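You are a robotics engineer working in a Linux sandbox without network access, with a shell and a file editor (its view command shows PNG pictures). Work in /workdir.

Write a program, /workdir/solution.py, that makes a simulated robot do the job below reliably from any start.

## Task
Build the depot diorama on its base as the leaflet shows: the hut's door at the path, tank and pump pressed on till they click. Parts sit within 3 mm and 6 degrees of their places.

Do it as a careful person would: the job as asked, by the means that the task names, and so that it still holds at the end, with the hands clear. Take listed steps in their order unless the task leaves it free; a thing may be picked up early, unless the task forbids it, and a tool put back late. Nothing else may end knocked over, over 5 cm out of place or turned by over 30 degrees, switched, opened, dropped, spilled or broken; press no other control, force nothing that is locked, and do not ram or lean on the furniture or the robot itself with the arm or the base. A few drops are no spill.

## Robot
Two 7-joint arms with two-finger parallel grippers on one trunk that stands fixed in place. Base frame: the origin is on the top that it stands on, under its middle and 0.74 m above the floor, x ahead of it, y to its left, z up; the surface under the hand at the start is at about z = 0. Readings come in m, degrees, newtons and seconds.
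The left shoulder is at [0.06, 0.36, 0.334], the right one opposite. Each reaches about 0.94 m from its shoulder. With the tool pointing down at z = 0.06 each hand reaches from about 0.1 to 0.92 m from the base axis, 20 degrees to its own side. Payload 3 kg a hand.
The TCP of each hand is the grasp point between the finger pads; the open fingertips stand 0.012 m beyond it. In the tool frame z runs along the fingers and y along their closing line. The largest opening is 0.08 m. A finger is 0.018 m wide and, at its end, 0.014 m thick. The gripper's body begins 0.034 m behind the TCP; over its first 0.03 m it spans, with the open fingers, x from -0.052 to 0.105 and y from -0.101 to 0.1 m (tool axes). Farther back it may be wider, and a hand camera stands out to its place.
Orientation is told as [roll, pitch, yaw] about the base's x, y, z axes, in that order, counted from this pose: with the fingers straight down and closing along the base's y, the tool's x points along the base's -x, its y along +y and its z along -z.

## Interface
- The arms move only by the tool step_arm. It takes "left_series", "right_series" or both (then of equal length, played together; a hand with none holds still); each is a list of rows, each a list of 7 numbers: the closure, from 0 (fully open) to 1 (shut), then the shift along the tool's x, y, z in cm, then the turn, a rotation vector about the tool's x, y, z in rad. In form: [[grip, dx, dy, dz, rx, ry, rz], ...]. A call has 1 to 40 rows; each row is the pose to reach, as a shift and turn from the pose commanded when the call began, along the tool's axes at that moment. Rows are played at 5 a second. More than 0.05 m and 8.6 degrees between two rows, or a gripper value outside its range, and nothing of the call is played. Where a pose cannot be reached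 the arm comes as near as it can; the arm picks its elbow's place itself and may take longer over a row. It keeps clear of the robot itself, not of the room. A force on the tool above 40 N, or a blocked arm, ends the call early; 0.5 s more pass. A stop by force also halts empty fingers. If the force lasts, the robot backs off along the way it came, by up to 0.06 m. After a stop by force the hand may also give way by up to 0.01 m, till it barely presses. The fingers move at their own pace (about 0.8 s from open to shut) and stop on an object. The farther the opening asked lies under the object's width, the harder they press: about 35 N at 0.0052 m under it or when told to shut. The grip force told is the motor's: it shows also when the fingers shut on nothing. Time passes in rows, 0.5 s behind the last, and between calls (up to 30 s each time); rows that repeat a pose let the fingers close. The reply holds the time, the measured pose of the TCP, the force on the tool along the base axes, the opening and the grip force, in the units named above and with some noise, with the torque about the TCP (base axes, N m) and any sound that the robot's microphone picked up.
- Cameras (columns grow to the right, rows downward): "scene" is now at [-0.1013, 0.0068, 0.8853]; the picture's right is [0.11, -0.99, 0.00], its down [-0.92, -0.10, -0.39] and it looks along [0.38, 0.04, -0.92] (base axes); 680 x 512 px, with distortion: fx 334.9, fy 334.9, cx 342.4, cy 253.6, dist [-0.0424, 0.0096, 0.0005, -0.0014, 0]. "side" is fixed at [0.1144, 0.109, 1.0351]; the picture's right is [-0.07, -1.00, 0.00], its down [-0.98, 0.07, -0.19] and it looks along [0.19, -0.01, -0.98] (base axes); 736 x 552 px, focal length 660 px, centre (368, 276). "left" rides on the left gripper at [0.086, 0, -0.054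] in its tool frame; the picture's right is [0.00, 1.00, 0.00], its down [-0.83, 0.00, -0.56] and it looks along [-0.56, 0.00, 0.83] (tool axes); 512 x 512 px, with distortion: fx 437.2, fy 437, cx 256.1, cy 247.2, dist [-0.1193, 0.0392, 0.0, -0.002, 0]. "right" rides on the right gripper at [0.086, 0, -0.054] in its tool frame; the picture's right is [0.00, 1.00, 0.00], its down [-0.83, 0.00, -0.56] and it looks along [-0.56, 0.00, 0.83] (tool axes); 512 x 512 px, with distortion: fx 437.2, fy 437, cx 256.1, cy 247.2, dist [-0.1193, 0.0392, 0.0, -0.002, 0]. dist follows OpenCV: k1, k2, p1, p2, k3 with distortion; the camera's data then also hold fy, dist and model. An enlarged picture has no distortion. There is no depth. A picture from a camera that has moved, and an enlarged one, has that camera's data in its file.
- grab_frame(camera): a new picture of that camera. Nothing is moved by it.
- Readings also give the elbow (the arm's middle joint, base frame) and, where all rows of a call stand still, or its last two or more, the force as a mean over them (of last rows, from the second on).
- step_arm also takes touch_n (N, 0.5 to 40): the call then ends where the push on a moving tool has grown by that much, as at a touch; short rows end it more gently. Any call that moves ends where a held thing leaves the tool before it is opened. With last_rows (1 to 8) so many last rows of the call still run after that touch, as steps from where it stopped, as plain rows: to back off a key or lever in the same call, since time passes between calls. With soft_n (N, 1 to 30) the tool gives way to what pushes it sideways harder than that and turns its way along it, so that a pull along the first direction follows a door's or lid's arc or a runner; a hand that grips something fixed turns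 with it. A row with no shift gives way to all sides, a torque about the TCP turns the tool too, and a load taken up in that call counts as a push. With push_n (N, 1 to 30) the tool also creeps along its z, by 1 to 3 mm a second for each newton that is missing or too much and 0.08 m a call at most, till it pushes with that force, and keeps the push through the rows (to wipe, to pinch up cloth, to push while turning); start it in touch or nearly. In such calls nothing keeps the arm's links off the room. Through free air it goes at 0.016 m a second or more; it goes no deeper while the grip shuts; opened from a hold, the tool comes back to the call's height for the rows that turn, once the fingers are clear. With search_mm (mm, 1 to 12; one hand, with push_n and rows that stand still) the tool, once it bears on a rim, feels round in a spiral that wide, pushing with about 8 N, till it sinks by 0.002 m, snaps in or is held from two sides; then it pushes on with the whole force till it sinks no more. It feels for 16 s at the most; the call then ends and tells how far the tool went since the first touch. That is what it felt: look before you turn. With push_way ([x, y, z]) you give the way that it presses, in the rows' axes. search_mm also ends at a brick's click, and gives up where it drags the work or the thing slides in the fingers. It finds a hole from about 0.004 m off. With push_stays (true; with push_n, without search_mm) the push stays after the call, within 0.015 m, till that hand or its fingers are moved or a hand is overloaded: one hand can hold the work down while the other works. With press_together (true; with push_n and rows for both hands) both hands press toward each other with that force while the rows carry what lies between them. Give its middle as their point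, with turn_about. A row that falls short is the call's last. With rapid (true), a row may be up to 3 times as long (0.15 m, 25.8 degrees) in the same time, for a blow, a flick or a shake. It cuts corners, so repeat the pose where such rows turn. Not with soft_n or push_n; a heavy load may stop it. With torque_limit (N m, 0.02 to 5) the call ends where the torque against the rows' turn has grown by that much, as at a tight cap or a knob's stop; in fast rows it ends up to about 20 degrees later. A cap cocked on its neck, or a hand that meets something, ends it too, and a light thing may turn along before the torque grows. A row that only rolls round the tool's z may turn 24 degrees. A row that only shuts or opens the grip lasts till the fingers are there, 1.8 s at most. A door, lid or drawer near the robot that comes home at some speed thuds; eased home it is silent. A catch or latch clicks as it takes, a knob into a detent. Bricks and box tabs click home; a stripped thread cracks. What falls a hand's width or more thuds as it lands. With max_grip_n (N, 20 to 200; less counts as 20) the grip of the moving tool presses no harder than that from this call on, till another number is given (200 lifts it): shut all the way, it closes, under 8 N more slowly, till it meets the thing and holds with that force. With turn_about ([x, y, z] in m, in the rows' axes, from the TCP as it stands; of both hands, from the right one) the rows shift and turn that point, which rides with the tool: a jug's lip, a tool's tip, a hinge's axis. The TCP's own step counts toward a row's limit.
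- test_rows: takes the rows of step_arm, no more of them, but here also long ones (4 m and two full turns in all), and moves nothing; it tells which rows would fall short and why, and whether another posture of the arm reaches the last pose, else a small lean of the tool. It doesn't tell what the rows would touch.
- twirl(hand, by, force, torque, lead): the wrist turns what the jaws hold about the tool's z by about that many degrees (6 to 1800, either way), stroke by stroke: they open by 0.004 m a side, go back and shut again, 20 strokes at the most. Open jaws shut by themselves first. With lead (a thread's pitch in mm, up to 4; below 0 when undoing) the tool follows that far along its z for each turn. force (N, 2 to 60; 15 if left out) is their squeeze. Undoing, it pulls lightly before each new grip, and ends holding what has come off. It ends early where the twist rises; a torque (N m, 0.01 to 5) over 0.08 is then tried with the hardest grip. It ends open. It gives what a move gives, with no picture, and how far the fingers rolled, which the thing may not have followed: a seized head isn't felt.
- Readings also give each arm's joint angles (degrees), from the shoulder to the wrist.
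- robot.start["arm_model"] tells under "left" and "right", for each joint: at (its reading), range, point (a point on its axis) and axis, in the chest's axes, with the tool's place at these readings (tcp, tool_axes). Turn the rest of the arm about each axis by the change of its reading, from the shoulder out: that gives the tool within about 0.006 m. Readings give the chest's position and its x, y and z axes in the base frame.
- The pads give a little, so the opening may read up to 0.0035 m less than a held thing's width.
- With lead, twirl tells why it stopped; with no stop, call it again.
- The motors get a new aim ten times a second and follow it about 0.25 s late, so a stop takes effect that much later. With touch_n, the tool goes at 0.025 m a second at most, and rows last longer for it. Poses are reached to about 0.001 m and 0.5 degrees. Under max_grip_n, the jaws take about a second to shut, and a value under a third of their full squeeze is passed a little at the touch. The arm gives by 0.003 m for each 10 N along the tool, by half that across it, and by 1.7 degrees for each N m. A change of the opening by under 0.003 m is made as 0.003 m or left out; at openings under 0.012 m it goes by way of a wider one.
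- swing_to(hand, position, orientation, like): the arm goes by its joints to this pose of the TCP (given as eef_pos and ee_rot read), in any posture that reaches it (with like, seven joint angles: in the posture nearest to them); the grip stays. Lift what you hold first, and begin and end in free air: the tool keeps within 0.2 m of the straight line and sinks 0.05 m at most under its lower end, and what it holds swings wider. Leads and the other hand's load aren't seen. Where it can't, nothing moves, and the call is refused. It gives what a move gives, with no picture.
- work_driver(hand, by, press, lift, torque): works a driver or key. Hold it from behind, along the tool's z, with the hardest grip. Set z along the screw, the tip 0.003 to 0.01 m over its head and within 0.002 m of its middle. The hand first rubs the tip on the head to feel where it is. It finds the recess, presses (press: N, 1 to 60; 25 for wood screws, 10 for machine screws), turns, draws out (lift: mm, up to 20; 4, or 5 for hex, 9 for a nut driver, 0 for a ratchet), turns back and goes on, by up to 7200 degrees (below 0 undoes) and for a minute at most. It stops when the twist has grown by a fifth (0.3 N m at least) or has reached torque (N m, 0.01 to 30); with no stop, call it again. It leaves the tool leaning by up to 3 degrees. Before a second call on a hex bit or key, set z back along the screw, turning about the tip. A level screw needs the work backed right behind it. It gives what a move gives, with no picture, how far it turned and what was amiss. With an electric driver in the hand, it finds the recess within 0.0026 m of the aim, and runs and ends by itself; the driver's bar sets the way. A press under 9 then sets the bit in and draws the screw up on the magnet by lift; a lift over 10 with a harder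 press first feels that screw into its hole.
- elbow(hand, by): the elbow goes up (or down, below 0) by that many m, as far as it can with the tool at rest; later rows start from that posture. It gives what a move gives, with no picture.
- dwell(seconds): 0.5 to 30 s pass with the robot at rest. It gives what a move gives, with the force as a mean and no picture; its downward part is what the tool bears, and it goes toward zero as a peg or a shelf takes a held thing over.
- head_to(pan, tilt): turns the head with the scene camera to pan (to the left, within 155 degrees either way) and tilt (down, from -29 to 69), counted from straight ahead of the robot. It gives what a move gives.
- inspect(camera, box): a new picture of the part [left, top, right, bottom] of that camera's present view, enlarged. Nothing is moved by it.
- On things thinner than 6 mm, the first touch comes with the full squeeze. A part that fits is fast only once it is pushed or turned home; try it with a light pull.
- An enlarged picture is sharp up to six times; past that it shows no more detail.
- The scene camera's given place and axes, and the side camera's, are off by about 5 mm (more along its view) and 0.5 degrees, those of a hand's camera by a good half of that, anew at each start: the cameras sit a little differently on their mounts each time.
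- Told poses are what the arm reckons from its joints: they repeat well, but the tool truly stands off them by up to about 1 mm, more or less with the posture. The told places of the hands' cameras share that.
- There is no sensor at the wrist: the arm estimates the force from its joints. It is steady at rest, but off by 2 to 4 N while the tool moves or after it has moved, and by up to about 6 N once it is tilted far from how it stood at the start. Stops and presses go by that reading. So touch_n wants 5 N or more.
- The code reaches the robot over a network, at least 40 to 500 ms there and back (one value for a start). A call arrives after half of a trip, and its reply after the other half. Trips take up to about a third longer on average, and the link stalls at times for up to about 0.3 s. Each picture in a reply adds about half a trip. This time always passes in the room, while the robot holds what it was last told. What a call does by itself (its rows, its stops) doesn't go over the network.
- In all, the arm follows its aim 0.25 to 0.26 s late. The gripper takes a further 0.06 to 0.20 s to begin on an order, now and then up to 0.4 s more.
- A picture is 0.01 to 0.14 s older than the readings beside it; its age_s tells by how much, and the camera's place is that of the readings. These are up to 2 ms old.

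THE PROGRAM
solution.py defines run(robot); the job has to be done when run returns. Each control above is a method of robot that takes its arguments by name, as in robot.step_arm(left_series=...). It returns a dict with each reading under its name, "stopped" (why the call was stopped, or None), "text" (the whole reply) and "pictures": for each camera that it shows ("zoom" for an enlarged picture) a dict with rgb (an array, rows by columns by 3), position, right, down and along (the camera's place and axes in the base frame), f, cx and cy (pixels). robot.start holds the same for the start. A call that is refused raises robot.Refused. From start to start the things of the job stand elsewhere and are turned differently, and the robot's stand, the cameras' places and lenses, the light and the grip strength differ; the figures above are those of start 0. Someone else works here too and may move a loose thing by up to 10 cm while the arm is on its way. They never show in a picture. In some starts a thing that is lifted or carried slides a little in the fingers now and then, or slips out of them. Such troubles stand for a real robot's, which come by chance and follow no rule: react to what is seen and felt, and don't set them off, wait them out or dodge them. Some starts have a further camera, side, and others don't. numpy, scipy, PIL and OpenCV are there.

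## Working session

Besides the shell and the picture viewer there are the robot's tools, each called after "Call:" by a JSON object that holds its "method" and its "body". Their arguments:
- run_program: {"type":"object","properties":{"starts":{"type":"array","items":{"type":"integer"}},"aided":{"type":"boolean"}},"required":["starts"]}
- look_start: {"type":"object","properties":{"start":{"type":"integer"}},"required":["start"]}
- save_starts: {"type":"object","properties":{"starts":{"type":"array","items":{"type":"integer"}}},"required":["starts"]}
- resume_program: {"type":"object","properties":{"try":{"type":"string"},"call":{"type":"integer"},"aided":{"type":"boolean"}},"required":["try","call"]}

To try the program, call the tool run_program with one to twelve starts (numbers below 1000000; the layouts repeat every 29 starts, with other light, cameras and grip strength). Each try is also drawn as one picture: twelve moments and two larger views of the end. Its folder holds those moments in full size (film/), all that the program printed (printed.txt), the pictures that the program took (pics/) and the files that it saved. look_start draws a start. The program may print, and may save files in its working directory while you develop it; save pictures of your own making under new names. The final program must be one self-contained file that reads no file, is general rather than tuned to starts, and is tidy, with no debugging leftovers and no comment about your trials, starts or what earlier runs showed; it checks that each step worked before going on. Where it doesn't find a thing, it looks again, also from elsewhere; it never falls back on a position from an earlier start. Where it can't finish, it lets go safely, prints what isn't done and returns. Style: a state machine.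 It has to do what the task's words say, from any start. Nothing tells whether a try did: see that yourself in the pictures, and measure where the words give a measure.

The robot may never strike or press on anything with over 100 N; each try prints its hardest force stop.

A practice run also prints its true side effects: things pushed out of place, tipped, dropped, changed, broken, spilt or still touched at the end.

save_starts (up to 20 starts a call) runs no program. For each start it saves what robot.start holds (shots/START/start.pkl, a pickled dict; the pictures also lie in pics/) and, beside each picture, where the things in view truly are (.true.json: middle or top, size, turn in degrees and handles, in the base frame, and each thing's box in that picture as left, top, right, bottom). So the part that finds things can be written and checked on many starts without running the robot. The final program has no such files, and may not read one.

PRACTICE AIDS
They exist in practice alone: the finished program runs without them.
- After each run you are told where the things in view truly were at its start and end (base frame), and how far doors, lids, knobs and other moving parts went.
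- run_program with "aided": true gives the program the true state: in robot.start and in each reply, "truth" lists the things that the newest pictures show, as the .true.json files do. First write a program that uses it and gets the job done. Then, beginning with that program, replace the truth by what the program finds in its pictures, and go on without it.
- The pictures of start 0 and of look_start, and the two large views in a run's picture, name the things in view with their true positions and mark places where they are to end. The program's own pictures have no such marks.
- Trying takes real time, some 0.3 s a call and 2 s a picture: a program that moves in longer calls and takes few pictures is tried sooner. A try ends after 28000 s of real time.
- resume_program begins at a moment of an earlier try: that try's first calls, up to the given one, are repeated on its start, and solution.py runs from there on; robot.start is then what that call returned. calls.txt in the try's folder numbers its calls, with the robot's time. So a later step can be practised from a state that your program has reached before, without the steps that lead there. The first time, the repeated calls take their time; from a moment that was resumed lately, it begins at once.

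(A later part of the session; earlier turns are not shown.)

```bash
cd /workdir && ls && ls runs | tail -20 && wc -l src/*.py && cat dev/sh.sh
```

```text
bak
dev
pics
runs
shots
solution.py
src
start0
020_start6
021_start10
021_start15
021_start8
021_start9
022_start15
023_start10
024_start16
024_start17
024_start18
024_start19
024_start20
024_start21
025_start22
025_start23
025_start24
025_start25
025_start26
025_start27
025_start28
    90 src/a_head.py
   333 src/b_shapes.py
   234 src/c_vision.py
   175 src/d_arm.py
   131 src/e_rig.py
   223 src/f_search.py
   313 src/g_room.py
   199 src/h_space.py
   432 src/i_plan.py
    78 src/j_steps.py
   275 src/k_crew.py
   436 src/l_build.py
  2919 total
python3 /workdir/dev/lg.py "$1" | grep "${2:-.}" | sed 's/there is no clear way for the/noway/g; s/the [a-z ]* sits badly in the fingers./badly/g;s/there is no room at the [a-z ]*\./noroom/g; s/no grip on the [a-z ]* has room./nogrip/g; s/the [a-z ]* is not where it was seen./notthere/g; s/the [a-z ]* is nowhere to be seen./nowhere/g; s/the [a-z ]* has been moved./moved/g; s/the base is not where it was./nobase/g; s/the fingers did not //g' | cut -c1-${W:-620}
```

```bash
cd /workdir && cat src/l_build.py
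```

```text
# --------------------------------------------------------- the state machine

class State(enum.Enum):
    SURVEY = 'find the base, the boards and the parts'
    ARRANGE = 'see whether every seat on the base will have room for a hand'
    SLIDE = 'slide the base a little to make that room'
    CHOOSE = 'take up the next step of the leaflet'
    LOCATE = 'see the part and the base from near by'
    PLAN = 'choose the hand and the grip'
    REACH = 'go to the part and check that it is still there'
    GRASP = 'grip it and lift it'
    NUDGE = 'drag it out of a tight place with the fingertips'
    CARRY = 'bring it to its goal'
    EYE = 'see whether it still sits in the fingers as it was gripped'
    WITNESS = 'see from the side how it sits in the fingers'
    OFFER = 'hold it out to the other hand'
    REST = 'put it down'
    AIM = 'line it up with its seat'
    INSERT = 'ease it in and push it home'
    VERIFY = 'see that it is in before letting go'
    RELEASE = 'let go and back off'
    CHECK = 'see that it sits in its place'
    PRESS = 'press it home with the fingertips'
    INSPECT = 'look over the whole diorama'
    RECOVER = 'get clear after a trouble'
    FINISH = 'clear the hands away and report'


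PATIENCE = 8
# By how many steps a step is put off when it has failed so often.
DELAYS = (0, 1.5, 3.5, len(STEPS))
HOVER = 2.5 * MM
SLENDER = ('pipe', 'tree', 'pole')


class Builder:
    """Each state is the method of its name; it returns the next state, or raises Trouble."""

    def __init__(self, robot):
        self.rig = Rig(robot)
        self.room = Room(self.rig.arms)
        self.crew = Crew(self.rig, self.room)
        self.built, self.troubles, self.rounds = {}, 0, collections.Counter()
        self.step = self.wanted = self.part = self.move = self.offered = None
        self.base_at_first = self.way_out = self.on_support = self.home = None
        self.barred, self.inspected, self.presses = [], set(), 0
        self.felt_home = self.doubted = self.witnessed = False
        self.state = State.SURVEY

    def run(self):
        while self.state is not None:
            self.state = self.advance()

    def advance(self):
        try:
            return getattr(self, self.state.name.lower())()
        except Trouble as trouble:
            print(f'Could not {self.state.value}: {trouble}.')
            self.troubles += trouble.gravity
            return State.RECOVER if self.troubles < 2 * PATIENCE else State.FINISH

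    @property
    def hand(self):
        return self.move.hand

    @property
    def tool(self):
        return self.rig.tool(self.hand)

    @property
    def in_hand(self):
        """The held part's pose in the tool's frame."""
        return self.crew.loads[self.hand][1]

    @property
    def support(self):
        return self.room.named(self.step.support)

    @property
    def up(self):
        return self.room.base.pose[:3, 2]

    def planner(self, caution=None):
        caution = caution or CAUTIONS[self.troubles >= 3]
        return Planner(self.rig, self.room, self.part, self.step, self.barred, self.offered, caution=caution)

    def survey(self):
        for view in list(self.crew.overview()):
            self.room.note_clutter(view)
        for thing in self.room.things:
            if thing.kind != 'leaflet' and not thing.seen:
                any(thing.seen for _ in self.crew.comb(thing))
        return State.ARRANGE

    def arrange(self):
        base = self.part = self.room.base
        self.crew.sharpen(base)
        self.base_at_first = base.pose if self.base_at_first is None else self.base_at_first
        pose = handier_base(self.rig, self.room, self.base_at_first)
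        self.move = pose is not None and self.planner().best_move(base.pose, Goals('seat', LIFT, [(0, pose)]), MOST_COST)
        return State.REACH if self.move else State.CHOOSE

    def slide(self):
        tool, base = self.tool, self.room.base
        way = [pose @ inverse(self.in_hand) for pose in walk(self.room, self.move.goal)]
        stopped = self.rig.glide(self.hand, [shift(z=tool[2, 3] - pose[2, 3]) @ pose for pose in way], pace=0.004, touch_n=30)
        base.put(self.tool @ self.in_hand, 8 * MM)
        self.way_out, self.troubles = None, self.troubles + 2
        self.crew.let_go(self.hand, self.move.leave.opening)
        if stopped:
            raise Trouble('the base met something')
        return State.ARRANGE if self.troubles < PATIENCE else State.CHOOSE

    def choose(self):
        left = [step for step in STEPS if step not in self.built]
        ready = [step for step in left if self.rounds[step] < len(DELAYS)
                 and not any(s.kind in step.needs for s in left) and not any(step.kind in s.needs for s in self.built)]
        self.step = min(ready, key=lambda step: STEPS.index(step) + DELAYS[self.rounds[step]], default=None)
        self.part, self.barred, self.troubles = None, [], 0
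        if self.step is None:
            return State.INSPECT
        self.rounds[self.step] += 1
        self.wanted = self.room.loose(self.step.kind)
        return State.LOCATE

    def locate(self):
        self.part = self.wanted
        self.crew.sharpen(self.room.base)
        self.crew.sharpen(self.part)
        return State.PLAN

    def plan(self):
        planner = self.planner()
        move = planner.plan()
        if move is None and self.offered is None:
            self.part, move = planner.clearing() or (self.part, None)
            if move is None and self.part.pose[2, 2] < 0.98:
                move = planner.shifting() or planner.dragging()
        if move is None:
            self.part.blur = max(self.part.blur, 1.1 * SHARP)
            raise Trouble(f'no grip on the {self.part.kind} has room', gravity=3)
        self.move = move
        return State.NUDGE if move.purpose == 'drag' else State.REACH

    def nudge(self):
        rig, hand, take, part = self.rig, self.hand, self.move.take, self.part
        self.barred.append((hand, take.tool))
        rig.set_jaws(hand, 0)
        self.crew.travel(hand, take.empty)
        rig.glide(hand, [take.tool @ shift(z=-BACK_OFF), shift(z=0.012) @ take.tool], pace=0.005, touch_n=7)
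        rig.glide(hand, [shift(z=-8 * MM) @ take.tool], pace=0.0015, touch_n=5)
        if gap(self.tool, take.tool)[0] < 0.01:
            pressed = shift(z=-5 * GIVE) @ self.tool
            rig.glide(hand, [pressed, pressed, self.move.leave.tool @ inverse(take.tool) @ pressed], pace=0.004, touch_n=14)
        part.put(shift(*(self.tool - take.tool)[:2, 3]) @ part.pose, 8 * MM)
        rig.glide(hand, [shift(z=5 * MM) @ self.tool, shift(z=5 * MM) @ self.tool @ shift(z=-BACK_OFF)], pace=0.008)
        self.crew.scan(hand)
        self.troubles += 1
        return State.LOCATE if self.troubles < PATIENCE else State.CHOOSE

    def reach(self):
        part, take, planned = self.part, self.move.take, self.part.pose
        self.barred.append((self.hand, take.tool))
        self.rig.set_jaws(self.hand, take.opening)
        self.crew.travel(self.hand, take.empty)
        if self.offered is None:
            self.crew.scan(self.hand)
        else:
            view = self.rig.view(self.hand, closely=True)
            view.screens += self.rig.hand_bodies(self.offered.hand)
            fit = fit_pose(part.solid, planned, [view], self.room.bodies(part), 4 * MM, leeway(1, 1, 2, 2), slack=SLACK[part.kind])
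            part.put(fit.pose if fit.quality > 0.5 else planned, MM)
        if not part.found:
            raise Trouble(f'the {part.kind} is gone from its place')
        point = apply(inverse(planned) @ take.tool, 3 * MM * Z)
        change = offset_from(part.pose, planned, point)
        if np.linalg.norm(change[:3]) > 8 * MM or np.linalg.norm(change[3:]) > 0.2:
            raise Trouble(f'the {part.kind} has been moved')
        planner = self.planner(CAUTIONS[-1])
        take.tool = planner.off_floor(nudged(take.tool, change * [1, 1, 1, 0, 0, 1], 3 * MM * Z), self.move.grip.width)
        if take.tool is None or planner.hand_room(take.tool, self.move.grip, LIFT) is None:
            raise Trouble(f'there is no room at the {part.kind}')
        return State.GRASP

    def grasp(self):
        rig, hand, part, goal = self.rig, self.hand, self.part, self.move.take.tool
        self.way_out = goal @ shift(z=-BACK_OFF)
        rig.glide(hand, [self.way_out, goal @ shift(z=-0.7 * BACK_OFF)], pace=0.012)
        stopped = rig.glide(hand, [goal], pace=0.005, touch_n=7)
        if gap(self.tool, goal)[0] > 2.5 * MM:
            raise Trouble(f'the fingers did not get round the {part.kind}: {stopped}')
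        rig.set_jaws(hand, self.move.grip.width + 3 * MM, 0)
        amiss = abs(rig.opening(hand) + 0.5 * MM - self.move.grip.width) > 3 * MM
        if not self.crew.holds(hand) or (amiss and self.move.purpose != 'shift'):
            rig.set_jaws(hand, self.move.take.opening)
            raise Trouble(f'the fingers did not close on the {part.kind}')
        miss = inverse(self.tool) @ goal
        self.crew.loads[hand] = part.solid, shift(y=-miss[1, 3]) @ miss @ inverse(self.move.grip.pose)
        if part is self.room.base:
            return State.SLIDE
        self.doubted = self.move.purpose == 'seat' and (part.held or part.pose[2, 2] < 0.98)
        part.held, self.witnessed = True, False
        if self.offered is not None:
            giver, opening, self.offered, self.way_out = self.offered.hand, self.offered.leave.opening, None, None
            self.crew.let_go(giver, opening)
            self.crew.park(giver)
        else:
            self.way_out = shift(z=LIFT) @ self.tool
            if rig.glide(hand, [self.way_out], pace=0.005, touch_n=25):
                raise Trouble(f'the {part.kind} did not come up')
        return State.CARRY if self.measure_held([rig.view(hand)]).quality > 0.45 else State.WITNESS

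    def fit_held(self, views, slip=None):
        """Fits the held part in views: near its known pose in the fingers, or loosely after a slip from that."""
        part, tool = self.part, self.tool
        wobble = 0.4 if self.witnessed or part.kind in WALLS + ('roof', 'trestle', 'fence') else 4
        slip, slide, swivel = (np.eye(4), 0.15 if self.witnessed else 0.5, wobble) if slip is None else (slip, 4, 6)
        start = tool @ slip @ self.in_hand
        prior = held_leeway(tool, apply(start, part.solid.centre), (slide, 0.3, slide), (wobble, swivel, wobble))
        reach = (2 + 2 * slide) * MM
        return fit_pose(part.solid, start, views, self.room.bodies(part), reach, prior, slack=SLACK[part.kind])

    def note_held(self, pose):
        if not self.crew.holds(self.hand):
            raise Trouble(f'the {self.part.kind} has slipped out')
        self.crew.loads[self.hand] = self.part.solid, inverse(self.tool) @ pose
        self.part.put(pose, MM)

    def measure_held(self, views):
        fit = self.fit_held(views)
        self.doubted |= gap(fit.pose, self.tool @ self.in_hand)[0] > 1.2 * MM
        self.note_held(fit.pose)
        return fit

    def has_slid(self, views):
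        """Measures the held part by its own hand's camera, and tells whether it seems to have slid."""
        fit = self.measure_held(views)
        slides = SLIDES[:1] if fit.quality > 0.88 else SLIDES
        return fit.quality < 0.55 or any(self.fit_held(views, slip).beats(fit, 0.5) for slip in slides)

    def carry(self):
        self.way_out, before = None, self.tool
        self.crew.sharpen(self.room.base)
        move = self.planner().delivery(self.move, Grip(self.part.solid, inverse(self.in_hand)))
        if move is None:
            raise Trouble(f'the {self.part.kind} sits badly in the fingers', gravity=3)
        self.move, self.on_support = move, inverse(self.support.pose) @ move.goal
        self.crew.travel(self.hand, move.leave.posture if move.purpose == 'offer' else move.leave.laden)
        self.witnessed &= gap(before, self.tool)[0] < 0.08
        return State.EYE

    def eye(self):
        views, purpose = [self.rig.view(self.hand)], self.move.purpose
        self.doubted |= self.has_slid(views) or (purpose == 'seat' and self.part.kind in SLENDER)
        if self.doubted and not self.witnessed:
            return State.WITNESS
        if purpose == 'seat':
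            self.sight(views, 4 * MM)
        return {'seat': State.AIM, 'offer': State.OFFER}.get(purpose, State.REST)

    def study_held(self):
        """Measures the held part from two sides, however it may have slid."""
        views = [self.rig.view(self.hand)] + self.crew.side_views(self.hand, self.part)
        best = kept = self.fit_held(views)
        for slips, enough in ((SLIDES, 0.9), (SWIVELS, 0.62)):
            for fit in (self.fit_held(views, slip) for slip in slips if best.quality < enough):
                best = fit if fit.beats(kept, 0.3) and fit.quality > max(best.quality, 0.4) else best
        self.note_held(best.pose)
        if best is not kept:
            self.note_held(self.fit_held(views, np.eye(4)).pose)

    def witness(self):
        self.way_out, self.troubles = None, self.troubles + 0.25
        self.study_held()
        self.doubted, self.witnessed = False, True
        return State.CARRY

    def offer(self):
        self.move.leave.tool, self.move.leave.posture = self.tool, self.rig.posture(self.hand)
        self.offered = self.move
        return State.PLAN

    def rest(self):
        self.way_out, goal = self.tool, self.move.goal @ inverse(self.in_hand)
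        self.rig.glide(self.hand, [shift(z=8 * MM) @ goal], pace=0.005, touch_n=6)
        self.rig.glide(self.hand, [shift(z=-MM) @ goal], pace=0.0015, touch_n=5)
        self.part.put(self.tool @ self.in_hand, 5 * MM)
        self.part.held, self.way_out = False, None
        self.crew.let_go(self.hand, self.move.leave.opening)
        self.crew.scan(self.hand)
        self.troubles += 1
        return State.LOCATE if self.troubles < PATIENCE else State.CHOOSE

    def sight(self, views, reach):
        """Measures the support in views from the present posture, and notes the tool's pose that seats the part."""
        self.room.follow(self.support, views, reach)
        if not self.support.found:
            raise Trouble('the base is not where it was')
        self.home = self.support.pose @ self.on_support @ inverse(self.in_hand)

    def aim(self):
        rig, hand, solid, self.way_out = self.rig, self.hand, self.part.solid, self.tool
        rim = self.step.depth - self.step.misfit(self.on_support)[1]
        self.crew.ease(hand, shift(*self.up * (rim + 8 * MM)) @ self.home, self.up, 0.6 * MM)
        foot = padded(apply(self.tool @ self.in_hand, solid.outer[solid.outer[:, 2] < 3 * MM]), 0.015)
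        views = [rig.view(hand)] + ([rig.view(hand, foot)] if rig.zoom_box(hand, foot) else [])
        if self.has_slid(views) and not self.witnessed:
            raise Trouble(f'the {self.part.kind} may have slid in the fingers')
        self.sight(views, 1.5 * MM)
        self.crew.ease(hand, shift(*self.up * (rim + HOVER)) @ self.home, self.up)
        return State.INSERT

    def shortfall(self):
        return (self.tool[:3, 3] - self.home[:3, 3]) @ self.up

    def insert(self):
        rig, hand, step, up, rim = self.rig, self.hand, self.step, self.up, self.shortfall() - HOVER
        entered, fully = max(rim - 5 * MM, 0.45 * rim), step.misfit(self.on_support)[1] < MM
        self.way_out, clicks = shift(*up * LIFT) @ self.tool, rig.clicks
        rig.glide(hand, [shift(*up * -min(9 * MM, self.shortfall())) @ self.tool], pace=0.0015, touch_n=6)
        if self.shortfall() > entered and self.crew.holds(hand):
            rig.push(hand, -up, 12, search_mm=2 if self.troubles < 1.5 else 4)
        if self.shortfall() > entered and rig.clicks == clicks:
            raise Trouble(f'the {step.kind} does not go in')
        rig.glide(hand, [shift(*up * -max(self.shortfall() + 4 * MM * fully, 0)) @ self.tool], pace=0.003, touch_n=10)
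        if fully:
            rig.push(hand, -up, 30 if step.clicks else 12)
        self.felt_home = rig.clicks > clicks if step.clicks else fully and abs(self.shortfall()) < 1.5 * MM
        return State.RELEASE if self.felt_home else State.VERIFY

    def verify(self):
        step = self.step
        self.study_held()
        aside, above, askew = step.misfit(inverse(self.support.pose) @ self.part.pose)
        allowed = step.depth if step.clicks else max(step.misfit(self.on_support)[1] + 3.5 * MM, step.depth - 0.015)
        if aside > 4 * MM or above > allowed or askew > 8:
            raise Trouble(f'the {step.kind} is not in its seat')
        return State.RELEASE

    def release(self):
        self.part.put(self.tool @ self.in_hand, 2 * MM, self.support)
        self.part.held, self.way_out, self.presses = False, None, 0
        self.crew.let_go(self.hand, self.move.leave.opening)
        return State.CHECK

    def check(self):
        part, step = self.part, self.step
        part.built = True
        fit = self.room.seated(part, step, [self.rig.view(self.hand)])
        if fit.quality < 0.55 or not self.felt_home:
            fit = self.room.seated(part, step, [self.crew.look_at(part, 0.22)])
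        aside, above, askew = step.misfit(inverse(self.support.pose) @ fit.pose)
        there = fit.quality > 0.45 and aside < 3 * MM and askew < 6
        if self.felt_home if step.clicks else there and above < (3 * MM if self.felt_home else 1.2 * MM):
            self.built[step] = part
            return State.CHOOSE
        if there and self.presses < 2:
            return State.PRESS
        part.put(fit.pose, 2 * SHARP, self.room.base)
        part.built, part.seen = False, fit.quality > 0.45
        raise Trouble(f'the {part.kind} does not sit right')

    def press(self):
        self.presses += 1
        move = self.planner().pressing()
        if move is None:
            raise Trouble(f'no hand gets on top of the {self.part.kind}')
        rig, self.move, clicks = self.rig, move, self.rig.clicks
        self.crew.travel(self.hand, move.leave.empty)
        rig.set_jaws(self.hand, 0)
        fit = self.room.seated(self.part, self.step, [rig.view(self.hand)])
        top = self.part.solid.high[2] * Z
        goal = shift(*apply(fit.pose, top) - apply(move.leave.tool, TIP_LENGTH * Z)) @ move.leave.tool
        self.way_out = shift(z=LIFT) @ goal
        self.crew.ease(self.hand, shift(z=6 * MM) @ goal, Z, 0.6 * MM)
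        rig.glide(self.hand, [shift(z=-self.step.depth) @ goal], pace=0.002, touch_n=7)
        rig.push(self.hand, -Z, 30 if self.step.clicks else 12, seconds=2)
        proud = apply(inverse(self.support.pose @ self.step.seat) @ self.tool, TIP_LENGTH * Z)[2] - top[2]
        self.felt_home = rig.clicks > clicks or proud < 1.2 * MM
        rig.glide(self.hand, [self.way_out, goal @ shift(z=-BACK_OFF)], pace=0.008)
        self.way_out = None
        return State.CHECK

    def inspect(self):
        unseen = [step for step in self.built if step not in self.inspected]
        self.inspected.update(unseen)
        view = self.crew.look(self.room.base.centre + 0.03 * Z, 0.42) if unseen else None
        for step in unseen:
            part = self.built[step]
            if self.room.seated(part, step, [view]).quality > 0.55:
                continue
            fit = self.room.seated(part, step, [self.crew.look_at(part, 0.25)])
            if fit.quality < 0.4 and fit.points > 40:
                part.built = part.seen = False
                del self.built[step]
        return State.CHOOSE if unseen else State.FINISH

    def recover(self):
        part, way_out, self.way_out = self.part, self.way_out, None
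        for hand in HANDS:
            if self.crew.loads[hand] and not self.crew.holds(hand):
                self.room.lose(part, self.rig.tool(hand) @ self.crew.loads[hand][1])
                self.crew.loads[hand], self.offered = (), None
        if way_out is not None:
            self.rig.glide(self.hand, [frame(self.tool[:3, :3], way_out[:3, 3])], pace=0.005, touch_n=25)
        if self.offered is not None:
            self.crew.park(other(self.offered.hand))
            self.move, self.offered = self.offered, None
        if part is None:
            return State.CHOOSE
        if part.held and self.troubles < PATIENCE + 3:
            self.move.purpose = self.move.purpose if self.troubles < PATIENCE else None
            self.barred.append((self.hand, self.move.leave.tool))
            self.doubted, self.witnessed = True, False
            return State.CARRY
        if part.held:
            self.room.lose(part, self.tool @ self.in_hand)
            self.crew.set_down(self.hand)
        if self.troubles >= PATIENCE:
            part.built = False
            return State.CHOOSE
        return State.ARRANGE if part is self.room.base else State.CHECK if part.built else State.LOCATE

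    def finish(self):
        for hand in sorted(HANDS, key=lambda h: not self.crew.loads[h]):
            try:
                self.crew.set_down(hand)
                self.crew.park(hand)
            except Trouble as trouble:
                print(f'Could not clear the {hand} hand away: {trouble}.')
        left = [step.kind for step in STEPS if step not in self.built]
        print(f'Not done: {", ".join(left)}.' if left else 'The diorama is built.')


def run(robot):
    Builder(robot).run()
```

```bash
cd /workdir && cat dev/lg.py && W=330 sh dev/sh.sh 24 | grep -n "tank" | head -30
```

```text
"""python3 dev/lg.py RUN [a-b] : short log (states, troubles) or the full log of states a..b"""
import sys,re,glob
def rundir(r): return glob.glob(f'/workdir/runs/*{r}')[-1] if 'start' in r else sorted(glob.glob(f'/workdir/runs/*_start{r}'))[-1]
L=open(rundir(sys.argv[1])+'/log.txt').read().split('\n')
def tidy(l):
    l=re.sub(r'''"(left|right) joints allow[^\]]*\],? ?''','',l).replace("{'taken': ''}",'').replace('{}','');l=re.sub(r' +',' ',l).replace('[ ','[').replace(' ]',']');return l[:int(260)]
if len(sys.argv)>2:
    for rg in sys.argv[2:]:
        a,b=map(int,(rg+'-'+rg).split('-')[:2]);n=0
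        for l in L:
            m=re.match(r'\[(\d+)\]',l);n=int(m[1]) if m else n
            if a<=n<=b and 'grab_frame' not in l: print(tidy(l))
else:
    out='';n=0
    for l in L:
        m=re.match(r'\[(\d+)\] (\w+) (.*) call=(\d+) t=(\d+)',l)
        if m:
            n=m[1]
            if m[2]=='LOCATE' and last=='CHOOSE' or m[2] in('INSPECT','FINISH'): out+=f'\n[{n}] t={m[5]} {m[3] or m[2]}:'
            if m[2] in('PRESS','REST','OFFER','SLIDE','VERIFY','NUDGE'): out+=f' {m[2]}[{n}]'
            last=m[2]
        elif l.startswith('!!'): out+=f" ![{n}]{l.split(': ',1)[-1][:60]}"
        elif l.startswith('    witness'): out+=f' W[{n}]'+tidy(l.split('foot')[1]).strip()
        elif l.startswith('    TRUTH'): out+=' T'+l[10:].replace(',','').replace('0.','.')
        elif 'REFUSED' in l: out+=f' R[{n}]'
        elif 'search_mm' in l: out+=' S'
        elif 'click' in l: out+=' click'
        elif l.startswith('    shortfall'): out+=' sf'+l.split()[1]
        elif l.startswith('    move') and last=='PLAN': w=l.split();out+=f' {w[2][0]}{w[4]}/{w[6]}'
        elif l.startswith('    on seat') and last=='CHECK': out+=' '+tidy(l.split('deg')[1]).replace('True','').replace('False','unfelt')
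        elif 'Error' in l: out+='\n'+l
    print(out)
8:[94] t=520 LOCATE: r3.9/17/67 ![96]moved r3.6/3/67 W[102][-5.4 -0. 0.6] W[105][0. 0.3 -8.2] OFFER[108] l1.5/73/7 W[114][0.2 0.8 -0.] S ![118]the tank does not go in. sf8.4 W[122][0. -0.7 2.2] S ![126]the tank does not go in. sf8.6 W[130][-1. 0.3 1.8] S ![134]the tank does not go in. sf10.5 W[138][-0.2 0. 0.6] S ![142]the tank do
10:[197] t=1239 LOCATE: r0.5/2/0 ![199]the tank is gone from its place. r0.4/2/0 W[207][-0.4 0.5 1.3] S ![211]the tank does not go in. sf11.8 W[215][0.3 -0.7 0.1] S ![219]the tank does not go in. sf9.0 W[223][0.5 0.6 0.2] S ![227]the tank does not go in. sf10.5 W[231][-0.3 -0.5 0.1] S ![235]the tank does not go in. sf9.3 W[239][0.6
13:[288] t=1766 LOCATE: r0.4/1/0 S ![295]the tank does not go in. sf12.0 W[299][-1. -0.9 2.4] S ![303]the tank does not go in. sf11.4 W[307][0.2 0.1 2.2] S ![311]the tank does not go in. sf10.4 W[315][0.6 -0.4 -0.3] S ![319]the tank does not go in. sf9.7 W[323][-0. 0.6 -0.] S ![327]the tank does not go in. sf11.2 W[331][0.4 -0.5 0.
16:[377] t=2316 LOCATE: r0.3/0/0 S ![384]the tank does not go in. sf12.4 W[388][-0. -0.5 1.5] S ![392]the tank does not go in. sf11.1 W[396][0.5 -0.3 0.2] S ![400]the tank does not go in. sf10.9 W[404][-0.1 -0.3 0.1] S ![408]the tank does not go in. sf12.4 W[412][-0.2 0.8 0.4] S ![416]the tank does not go in. sf11.4 W[420][0.4 -0.5
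19:[444] t=2767 FINISH: ![444]tank.
```

```bash
cd /workdir && cat src/g_room.py
```

```text
# --------------------------------------------------------- what stands where

PARTS = ('window wall', 'end wall', 'end wall', 'door wall', 'roof', 'tank', 'tree', 'trestle', 'pump', 'pipe',
         'pole', 'fence', 'fence')
FLAT = WALLS + ('fence',)
SLACK = {**dict.fromkeys(SOLIDS, 0.3 * MM), **dict.fromkeys(WALLS + ('base',), 0.0), 'tree': MM, 'leaflet': MM}
# Poses that a fit doesn't find by itself: a lean in a holder, and a shift by which edges fall on one another.
LEANS = [turn(X, angle) for angle in (-6, 6)]
VARIANTS = {**dict.fromkeys(WALLS + ('pole',), LEANS), 'fence': LEANS + [shift(x=x * MM) for x in (-7, -3.5, 3.5, 7)]}
KIT_RADIUS, ROLL_RADIUS = 0.62, 0.45
TABLE_MIDDLE = np.array([0.35, 0.2, 0])
SHARP = 3.5 * MM


class Thing:
    """A thing of the job where it was last seen; blur (m) is how far off that may be.

    It is known while it stays where it has been seen from near by; its haunt is the last such pose.
    """

    def __init__(self, kind):
        self.kind, self.solid = kind, SOLIDS[kind]
        self.host, self.local, self.blur = None, None, 1.0
        self.seen = self.known = self.held = self.built = False
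        self.mirages, self.haunt = [], None

    @property
    def pose(self):
        return self.local if self.host is None else self.host.pose @ self.local

    @property
    def centre(self):
        return apply(self.pose, self.solid.centre)

    @property
    def found(self):
        return self.seen and (self.host is None or self.host.found)

    def refuted_at(self, place):
        return any(np.linalg.norm(place - mirage) < 0.03 for mirage in self.mirages)

    def rides(self, thing):
        return self.host is not None and (self.host is thing or self.host.rides(thing))

    def put(self, pose, blur, host=None):
        self.local = pose if host is None else inverse(host.pose) @ pose
        self.host, self.blur, self.seen = host, blur, True
        if blur <= SHARP:
            self.known, self.haunt = True, pose

    def covers(self, points):
        """Which points lie over this fixture."""
        return np.all(np.abs(apply(inverse(self.pose), points)[..., :2]) < self.solid.high[:2], -1)


def view_error(view, point):
    """How far a view may misplace what it shows at a point."""
    return 0.5 * MM + np.linalg.norm(point - view.eye) * (0.007 if view.camera.name in HANDS else 0.014)


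def flat_on_table(pose):
    return shift(z=-pose[2, 3]) @ about(pose[:3, 3], swing_onto(pose[:3, 2], Z)) @ pose


def shown_share(solid, pose, eye, around, view=None):
    """How much of a body is in sight from an eye, and within a view's frame."""
    points = apply(pose, solid.sparse)
    free = trace(around, eye, unit(points - eye))[1] > np.linalg.norm(points - eye, axis=1) - 4 * MM
    return (free if view is None else free & view.shows(points)).mean()


def broadside(solid, pose, eye):
    """How large a body looks from an eye, as a share of how large it can look."""
    areas = np.linalg.inv(np.cov(solid.skin[::10].T))
    sight = unit(apply(inverse(pose), eye) - solid.centre)
    return np.sqrt(sight @ areas @ sight / np.linalg.eigvalsh(areas)[-1])


class Room:
    """The things of the job, kept up to date by each new view."""

    def __init__(self, arms):
        self.stands = np.vstack([STAND + arm.shoulder * [1, 1, 0] for arm in arms.values()])
        self.things = [Thing(kind) for kind in FIXTURES + PARTS]
        self.heaps = np.zeros((0, 3))

    @property
    def base(self):
        return self.things[0]

    @property
    def floors(self):
        return self.things[:3]

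    @property
    def parts(self):
        return self.things[len(FIXTURES):]

    def loose(self, kind):
        """The part of a kind that is to be built in next: of two, the one that is harder to reach."""
        return min((t for t in self.parts if t.kind == kind and not t.built),
                   key=lambda t: cdist([t.centre], self.stands).min() if t.found else np.inf)

    def imagined(self, base_pose, steps):
        """The room as it would be with the base in a pose and these steps done."""
        room = copy.deepcopy(self, {id(solid): solid for solid in SOLIDS.values()})
        room.base.put(base_pose, MM)
        for step in steps:
            part = room.loose(step.kind)
            part.put(room.named(step.support).pose @ step.seat, MM)
            part.built = True
        return room

    def named(self, kind):
        return next(t for t in self.things if t.kind == kind)

    def missing(self):
        return [t for t in self.things if not (t.seen or t.held or t.built)]

    def bodies(self, *but):
        return [(TABLE, np.eye(4))] + [(t.solid, t.pose) for t in self.things if t.found and t not in but]

    def wall(self):
        """A frame on the wall behind the kit, with y into it. The leaflet's back is at it, and the boards face it."""
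        leaflet, boards = self.named('leaflet'), self.floors[1:]
        if leaflet.local is None:
            return shift(x=0.66) @ turn(Z, -90)
        ahead = sum(t.pose[:3, 1] * np.sign(t.pose[0, 1]) for t in (leaflet, *boards) if t.local is not None)
        return shift(*apply(leaflet.pose, leaflet.solid.high[1] * Y)) @ swing_onto(Y, ahead * [1, 1, 0])

    def level(self, points):
        """The height of the table, board or base under points."""
        return np.max([np.zeros(np.shape(points)[:-1])]
                      + [t.covers(points) * (GROUND if t is self.base else BOARD_TOP) * MM
                         for t in self.floors if t.seen], axis=0)

    def levelled(self, thing, pose, within=4):
        """A pose tipped by up to so many degrees till the thing stands or lies flat on one floor; or None."""
        ups = pose[:3, :3] @ np.transpose([Z, Y, -Y] if thing.kind in FLAT else [Z])
        up = ups[:, ups[2].argmax()]
        pose = about(apply(pose, thing.solid.centre), swing_onto(up, Z)) @ pose
        points = apply(pose, thing.solid.outer)
        feet = self.level(points[points[:, 2] < points[:, 2].min() + MM])
        return pose if thing.kind in FIXTURES or (angle_between(up, Z) < within and not np.ptp(feet)) else None

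    def settled(self, thing, pose, eye):
        """A pose slid along the line of sight till it rests on its floor, unless it is known to lie on something else."""
        flat = self.levelled(thing, pose)
        pose = pose if flat is None else flat
        points, centre = apply(pose, thing.solid.outer), apply(pose, thing.solid.centre)
        rise = (self.level(points) * (thing.kind not in FIXTURES) - points[:, 2]).max()
        aloft = thing.known and thing.kind not in FIXTURES and rise < -6 * MM
        return pose if aloft else shift(*(centre - eye) * rise / min(centre[2] - eye[2], -0.03)) @ pose

    def measure(self, thing, view, start, blur, solid=None):
        """Fits a resting thing in a view, from a pose that may be off by blur."""
        def fitted(pose):
            height, tilt = (1.5, 4) if self.levelled(thing, pose) is None else (0.4, error / 20 if fixture else 1)
            prior = leeway(blur / MM, max(height, error / 3), tilt, np.degrees(blur / solid.radius) + 3 * (not fixture))
            resting = self.settled(thing, pose, view.eye)
            return fit_pose(solid, pose, [view], around, 1.5 * blur, prior, resting, slack=SLACK[thing.kind])

        solid, error, fixture = solid or thing.solid, view_error(view, start[:3, 3]) / MM, thing.kind in FIXTURES
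        riders = [t for t in self.things if t.rides(thing) and t.seen and not t.held]
        around = self.bodies(thing, *riders) + [(t.solid, start @ inverse(thing.pose) @ t.pose) for t in riders]
        fits = [fitted(start @ variant) for variant in (np.eye(4), *VARIANTS.get(thing.kind, ()))]
        best = max(fits, key=lambda fit: fit.quality)
        return best if best.beats(fits[0], 0.4) else fits[0]

    def accept(self, thing, pose, view):
        """Takes a pose that was seen in a view for a thing's own."""
        blur, first = view_error(view, pose[:3, 3]), thing.local is None
        if blur > SHARP:
            pose = self.settled(thing, pose, view.eye)
        on_base = self.base.seen and thing.kind not in FIXTURES and self.base.covers(pose[:3, 3])
        thing.put(pose, blur, self.base if on_base else None)
        for kind, x, y in HOLDERS.get(thing.kind, ()) if first else ():
            for part in [t for t in self.parts if t.kind == kind and t.local is None][:1]:
                part.put(pose @ shift(x * MM, y * MM, BOARD_TOP * MM), 4 * MM, thing)

    def review(self, view):
        """Checks things against a view: corrects those that are there, and strikes those that are gone."""
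        for thing in self.things:
            if not thing.found or thing.held or thing.built:
                continue
            fixture, error = thing.kind in FIXTURES, view_error(view, thing.centre)
            if not fixture and (view.camera.name not in HANDS or thing.solid.radius < 22 * view.pixel_size(thing.centre)):
                continue
            share = shown_share(thing.solid, thing.pose, view.eye, self.bodies(thing) + view.screens, view)
            if share < (0.2 if fixture else 0.4):
                continue
            fit = self.measure(thing, view, thing.pose, thing.blur + error + MM)
            if fit.quality > 0.5:
                if thing is self.base and fit.quality > 0.6 and share > 0.35:
                    fit = self.calibrate(view, fit)
                if error < 2.5 * thing.blur:
                    self.accept(thing, fit.pose, view)
            elif share > 0.55 and not (thing.known and fit.quality > (0.2 if error > SHARP else 0.4)):
                if thing.blur > 2 * error and not thing.known:
                    self.refute(thing)
                thing.seen = thing.known = False

    def refute(self, thing):
        """Takes back a sighting from afar, and what was inferred from it."""
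        thing.mirages.append(thing.centre)
        for doubtful in [t for t in self.things if t is thing or (t.rides(thing) and thing.haunt is None)]:
            doubtful.host, doubtful.local, doubtful.seen = None, doubtful.haunt, False

    def calibrate(self, view, fit):
        """Corrects a camera's mount by the base, which lies flat on the table."""
        before = view.pose
        view.camera.learn(view, self.base.solid, fit, flat_on_table(fit.pose), leeway(500, 0.6, 0.1, 90))
        fit.pose = view.pose @ inverse(before) @ fit.pose
        return fit

    def overlap(self, thing, points, depth):
        """The share of a thing's points that lie so deep in another thing."""
        return max((solid.distance(apply(inverse(pose), points)) < -depth).mean() for solid, pose in self.bodies(thing))

    def vacant(self, thing, pose):
        """Whether no other thing is known to be where a part would be in a pose."""
        centre = apply(pose, thing.solid.centre)
        taken = any(t.found and t is not thing and np.linalg.norm(t.centre - centre) < 0.012 for t in self.parts)
        return thing.kind in FIXTURES or not (taken or self.overlap(thing, apply(pose, thing.solid.sparse), 3 * MM) > 0.15)

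    def beyond(self, thing, points):
        """How far points lie outside the region where a thing can be."""
        circles = [(self.base.centre, KIT_RADIUS) if self.base.local is not None else (TABLE_MIDDLE, 0.9)]
        circles += [(thing.haunt[:3, 3], ROLL_RADIUS)] if thing.haunt is not None else []
        return np.min([np.linalg.norm(points[..., :2] - centre[:2], axis=-1) - radius for centre, radius in circles], 0)

    def search(self, view, things):
        """Looks for missing things in a view, as they rest on a floor."""
        sketch = Sketch(view, self.bodies(), CELL) if things else None
        for thing in things:
            fixture, best = thing.kind in FIXTURES, Fit(None)
            solid = LOOKS[thing.kind] if thing.kind in HOLDERS and thing.local is None else None
            for pose in [] if thing.seen else sketch.candidates(thing.kind):
                centre = apply(pose, thing.solid.centre)
                refuted = view_error(view, centre) > SHARP and thing.refuted_at(centre)
                tiny = thing.solid.radius < 19 * view.pixel_size(centre)
                if refuted or tiny or best.quality > 0.85 or self.beyond(thing, centre) > 0:
                    continue
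                fit = self.measure(thing, view, pose, 4 * MM + 0.03 * thing.solid.radius, solid)
                if fit.quality > best.quality and self.vacant(thing, fit.pose):
                    screens = view.screens + ([] if fixture else self.bodies())
                    best = fit if shown_share(thing.solid, fit.pose, view.eye, screens, view) > 0.3 else best
            if best.quality > (0.56 if fixture or thing.kind == 'tank' else 0.64):
                self.accept(thing, best.pose, view)
                sketch.add([(t.solid, t.pose) for t in self.things if thing in (t, t.host)])

    def traces(self, part, view):
        """Places where a view shows a missing part's colours."""
        sketch = Sketch(view, self.bodies(), CELL)
        spots = sketch.likely_spots(part.kind, sketch.evidence(part.kind), 2, 0.35)
        return [view.on_level(pixel, level + 0.012) for pixel, level in spots]

    def puzzle_out(self, part, views, place):
        """Looks for a missing part near a place in views from several sides, however it may lean there."""
        def fitted(pose, reach, count):
            slack = SLACK[part.kind] + 0.5 * MM
            return fit_pose(part.solid, pose, views, self.bodies(), reach, leeway(5, 5, 12, 12), count=count, slack=slack)

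        clues, best = [Clue(Sketch(view, self.bodies(), CELL), part.kind, place) for view in views], Fit(None)
        for pose in free_candidates(part.solid, clues, place):
            fit = fitted(pose, 8 * MM, 120) if best.quality < 0.65 else Fit(None)
            if fit.quality > 0.7 * best.quality:
                best = max(best, fitted(fit.pose, 3 * MM, 300), key=lambda fit: fit.quality)
        if best.quality > 0.54 and best.points > 150 and self.vacant(part, best.pose):
            self.accept(part, best.pose, views[-1])

    def follow(self, support, views, reach):
        """Measures the base anew in views from near by, and a part on it that is to bear another."""
        base = self.base
        fit = fit_pose(base.solid, base.pose, views, self.bodies(base), reach, leeway(2, 0.6, 0.15, 0.5),
                       flat_on_table(base.pose), count=500)
        if fit.quality > 0.5:
            base.put(fit.pose, MM)
        elif fit.quality < 0.25 and fit.points > 60:
            base.seen = False
        if support is not base and base.seen:
            fit = fit_pose(support.solid, support.pose, views, self.bodies(support), reach, leeway(1, 0.3, 0.1, 1),
                           slack=SLACK[support.kind])
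            if fit.quality > 0.5:
                support.put(fit.pose, MM, base)

    def seated(self, part, step, views):
        """Fits a part that should stand in its seat, or in the way to it. The first view shows its support."""
        support = self.named(step.support)
        self.follow(support, views[:1], 3 * MM)
        seat = min(support.pose @ step.seat @ symmetries(part.kind, 15), key=lambda pose: gap(pose, part.pose)[1])
        fits = [fit_pose(part.solid, start, views, self.bodies(part), 3 * MM, leeway(0.6, free, 1, 1.5),
                         slack=SLACK[part.kind])
                for start, free in ((seat, 1), (shift(z=part.pose[2, 3] - seat[2, 3]) @ seat, 4))]
        fit = fits[int(fits[1].quality > fits[0].quality + 0.03)]
        if fit.quality > 0.45:
            part.put(fit.pose, MM, support)
        return fit

    def lose(self, part, pose):
        """Notes that a part has fallen from a pose."""
        centre = apply(pose, part.solid.centre)
        part.put(set_on(part.solid, frame(pose[:3, :3]), centre, self.level(centre)), SHARP)
        part.held = part.seen = part.known = False

    def note_clutter(self, view):
        """Takes large strange patches for heaps that grow toward their middles."""
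        sketch = Sketch(view, self.bodies(), 6 * MM)
        clutter = sketch.clutter()
        inward = cv2.distanceTransform(clutter.astype(np.uint8), cv2.DIST_L2, 3)[clutter] / sketch.span(1.0)
        points = view.on_level(sketch.pixels(np.argwhere(clutter)[:, ::-1]), 0.01)
        points[:, 2] = np.minimum(0.012 + 0.45 * inward, 0.08)
        self.heaps = np.vstack([self.heaps, points])
```

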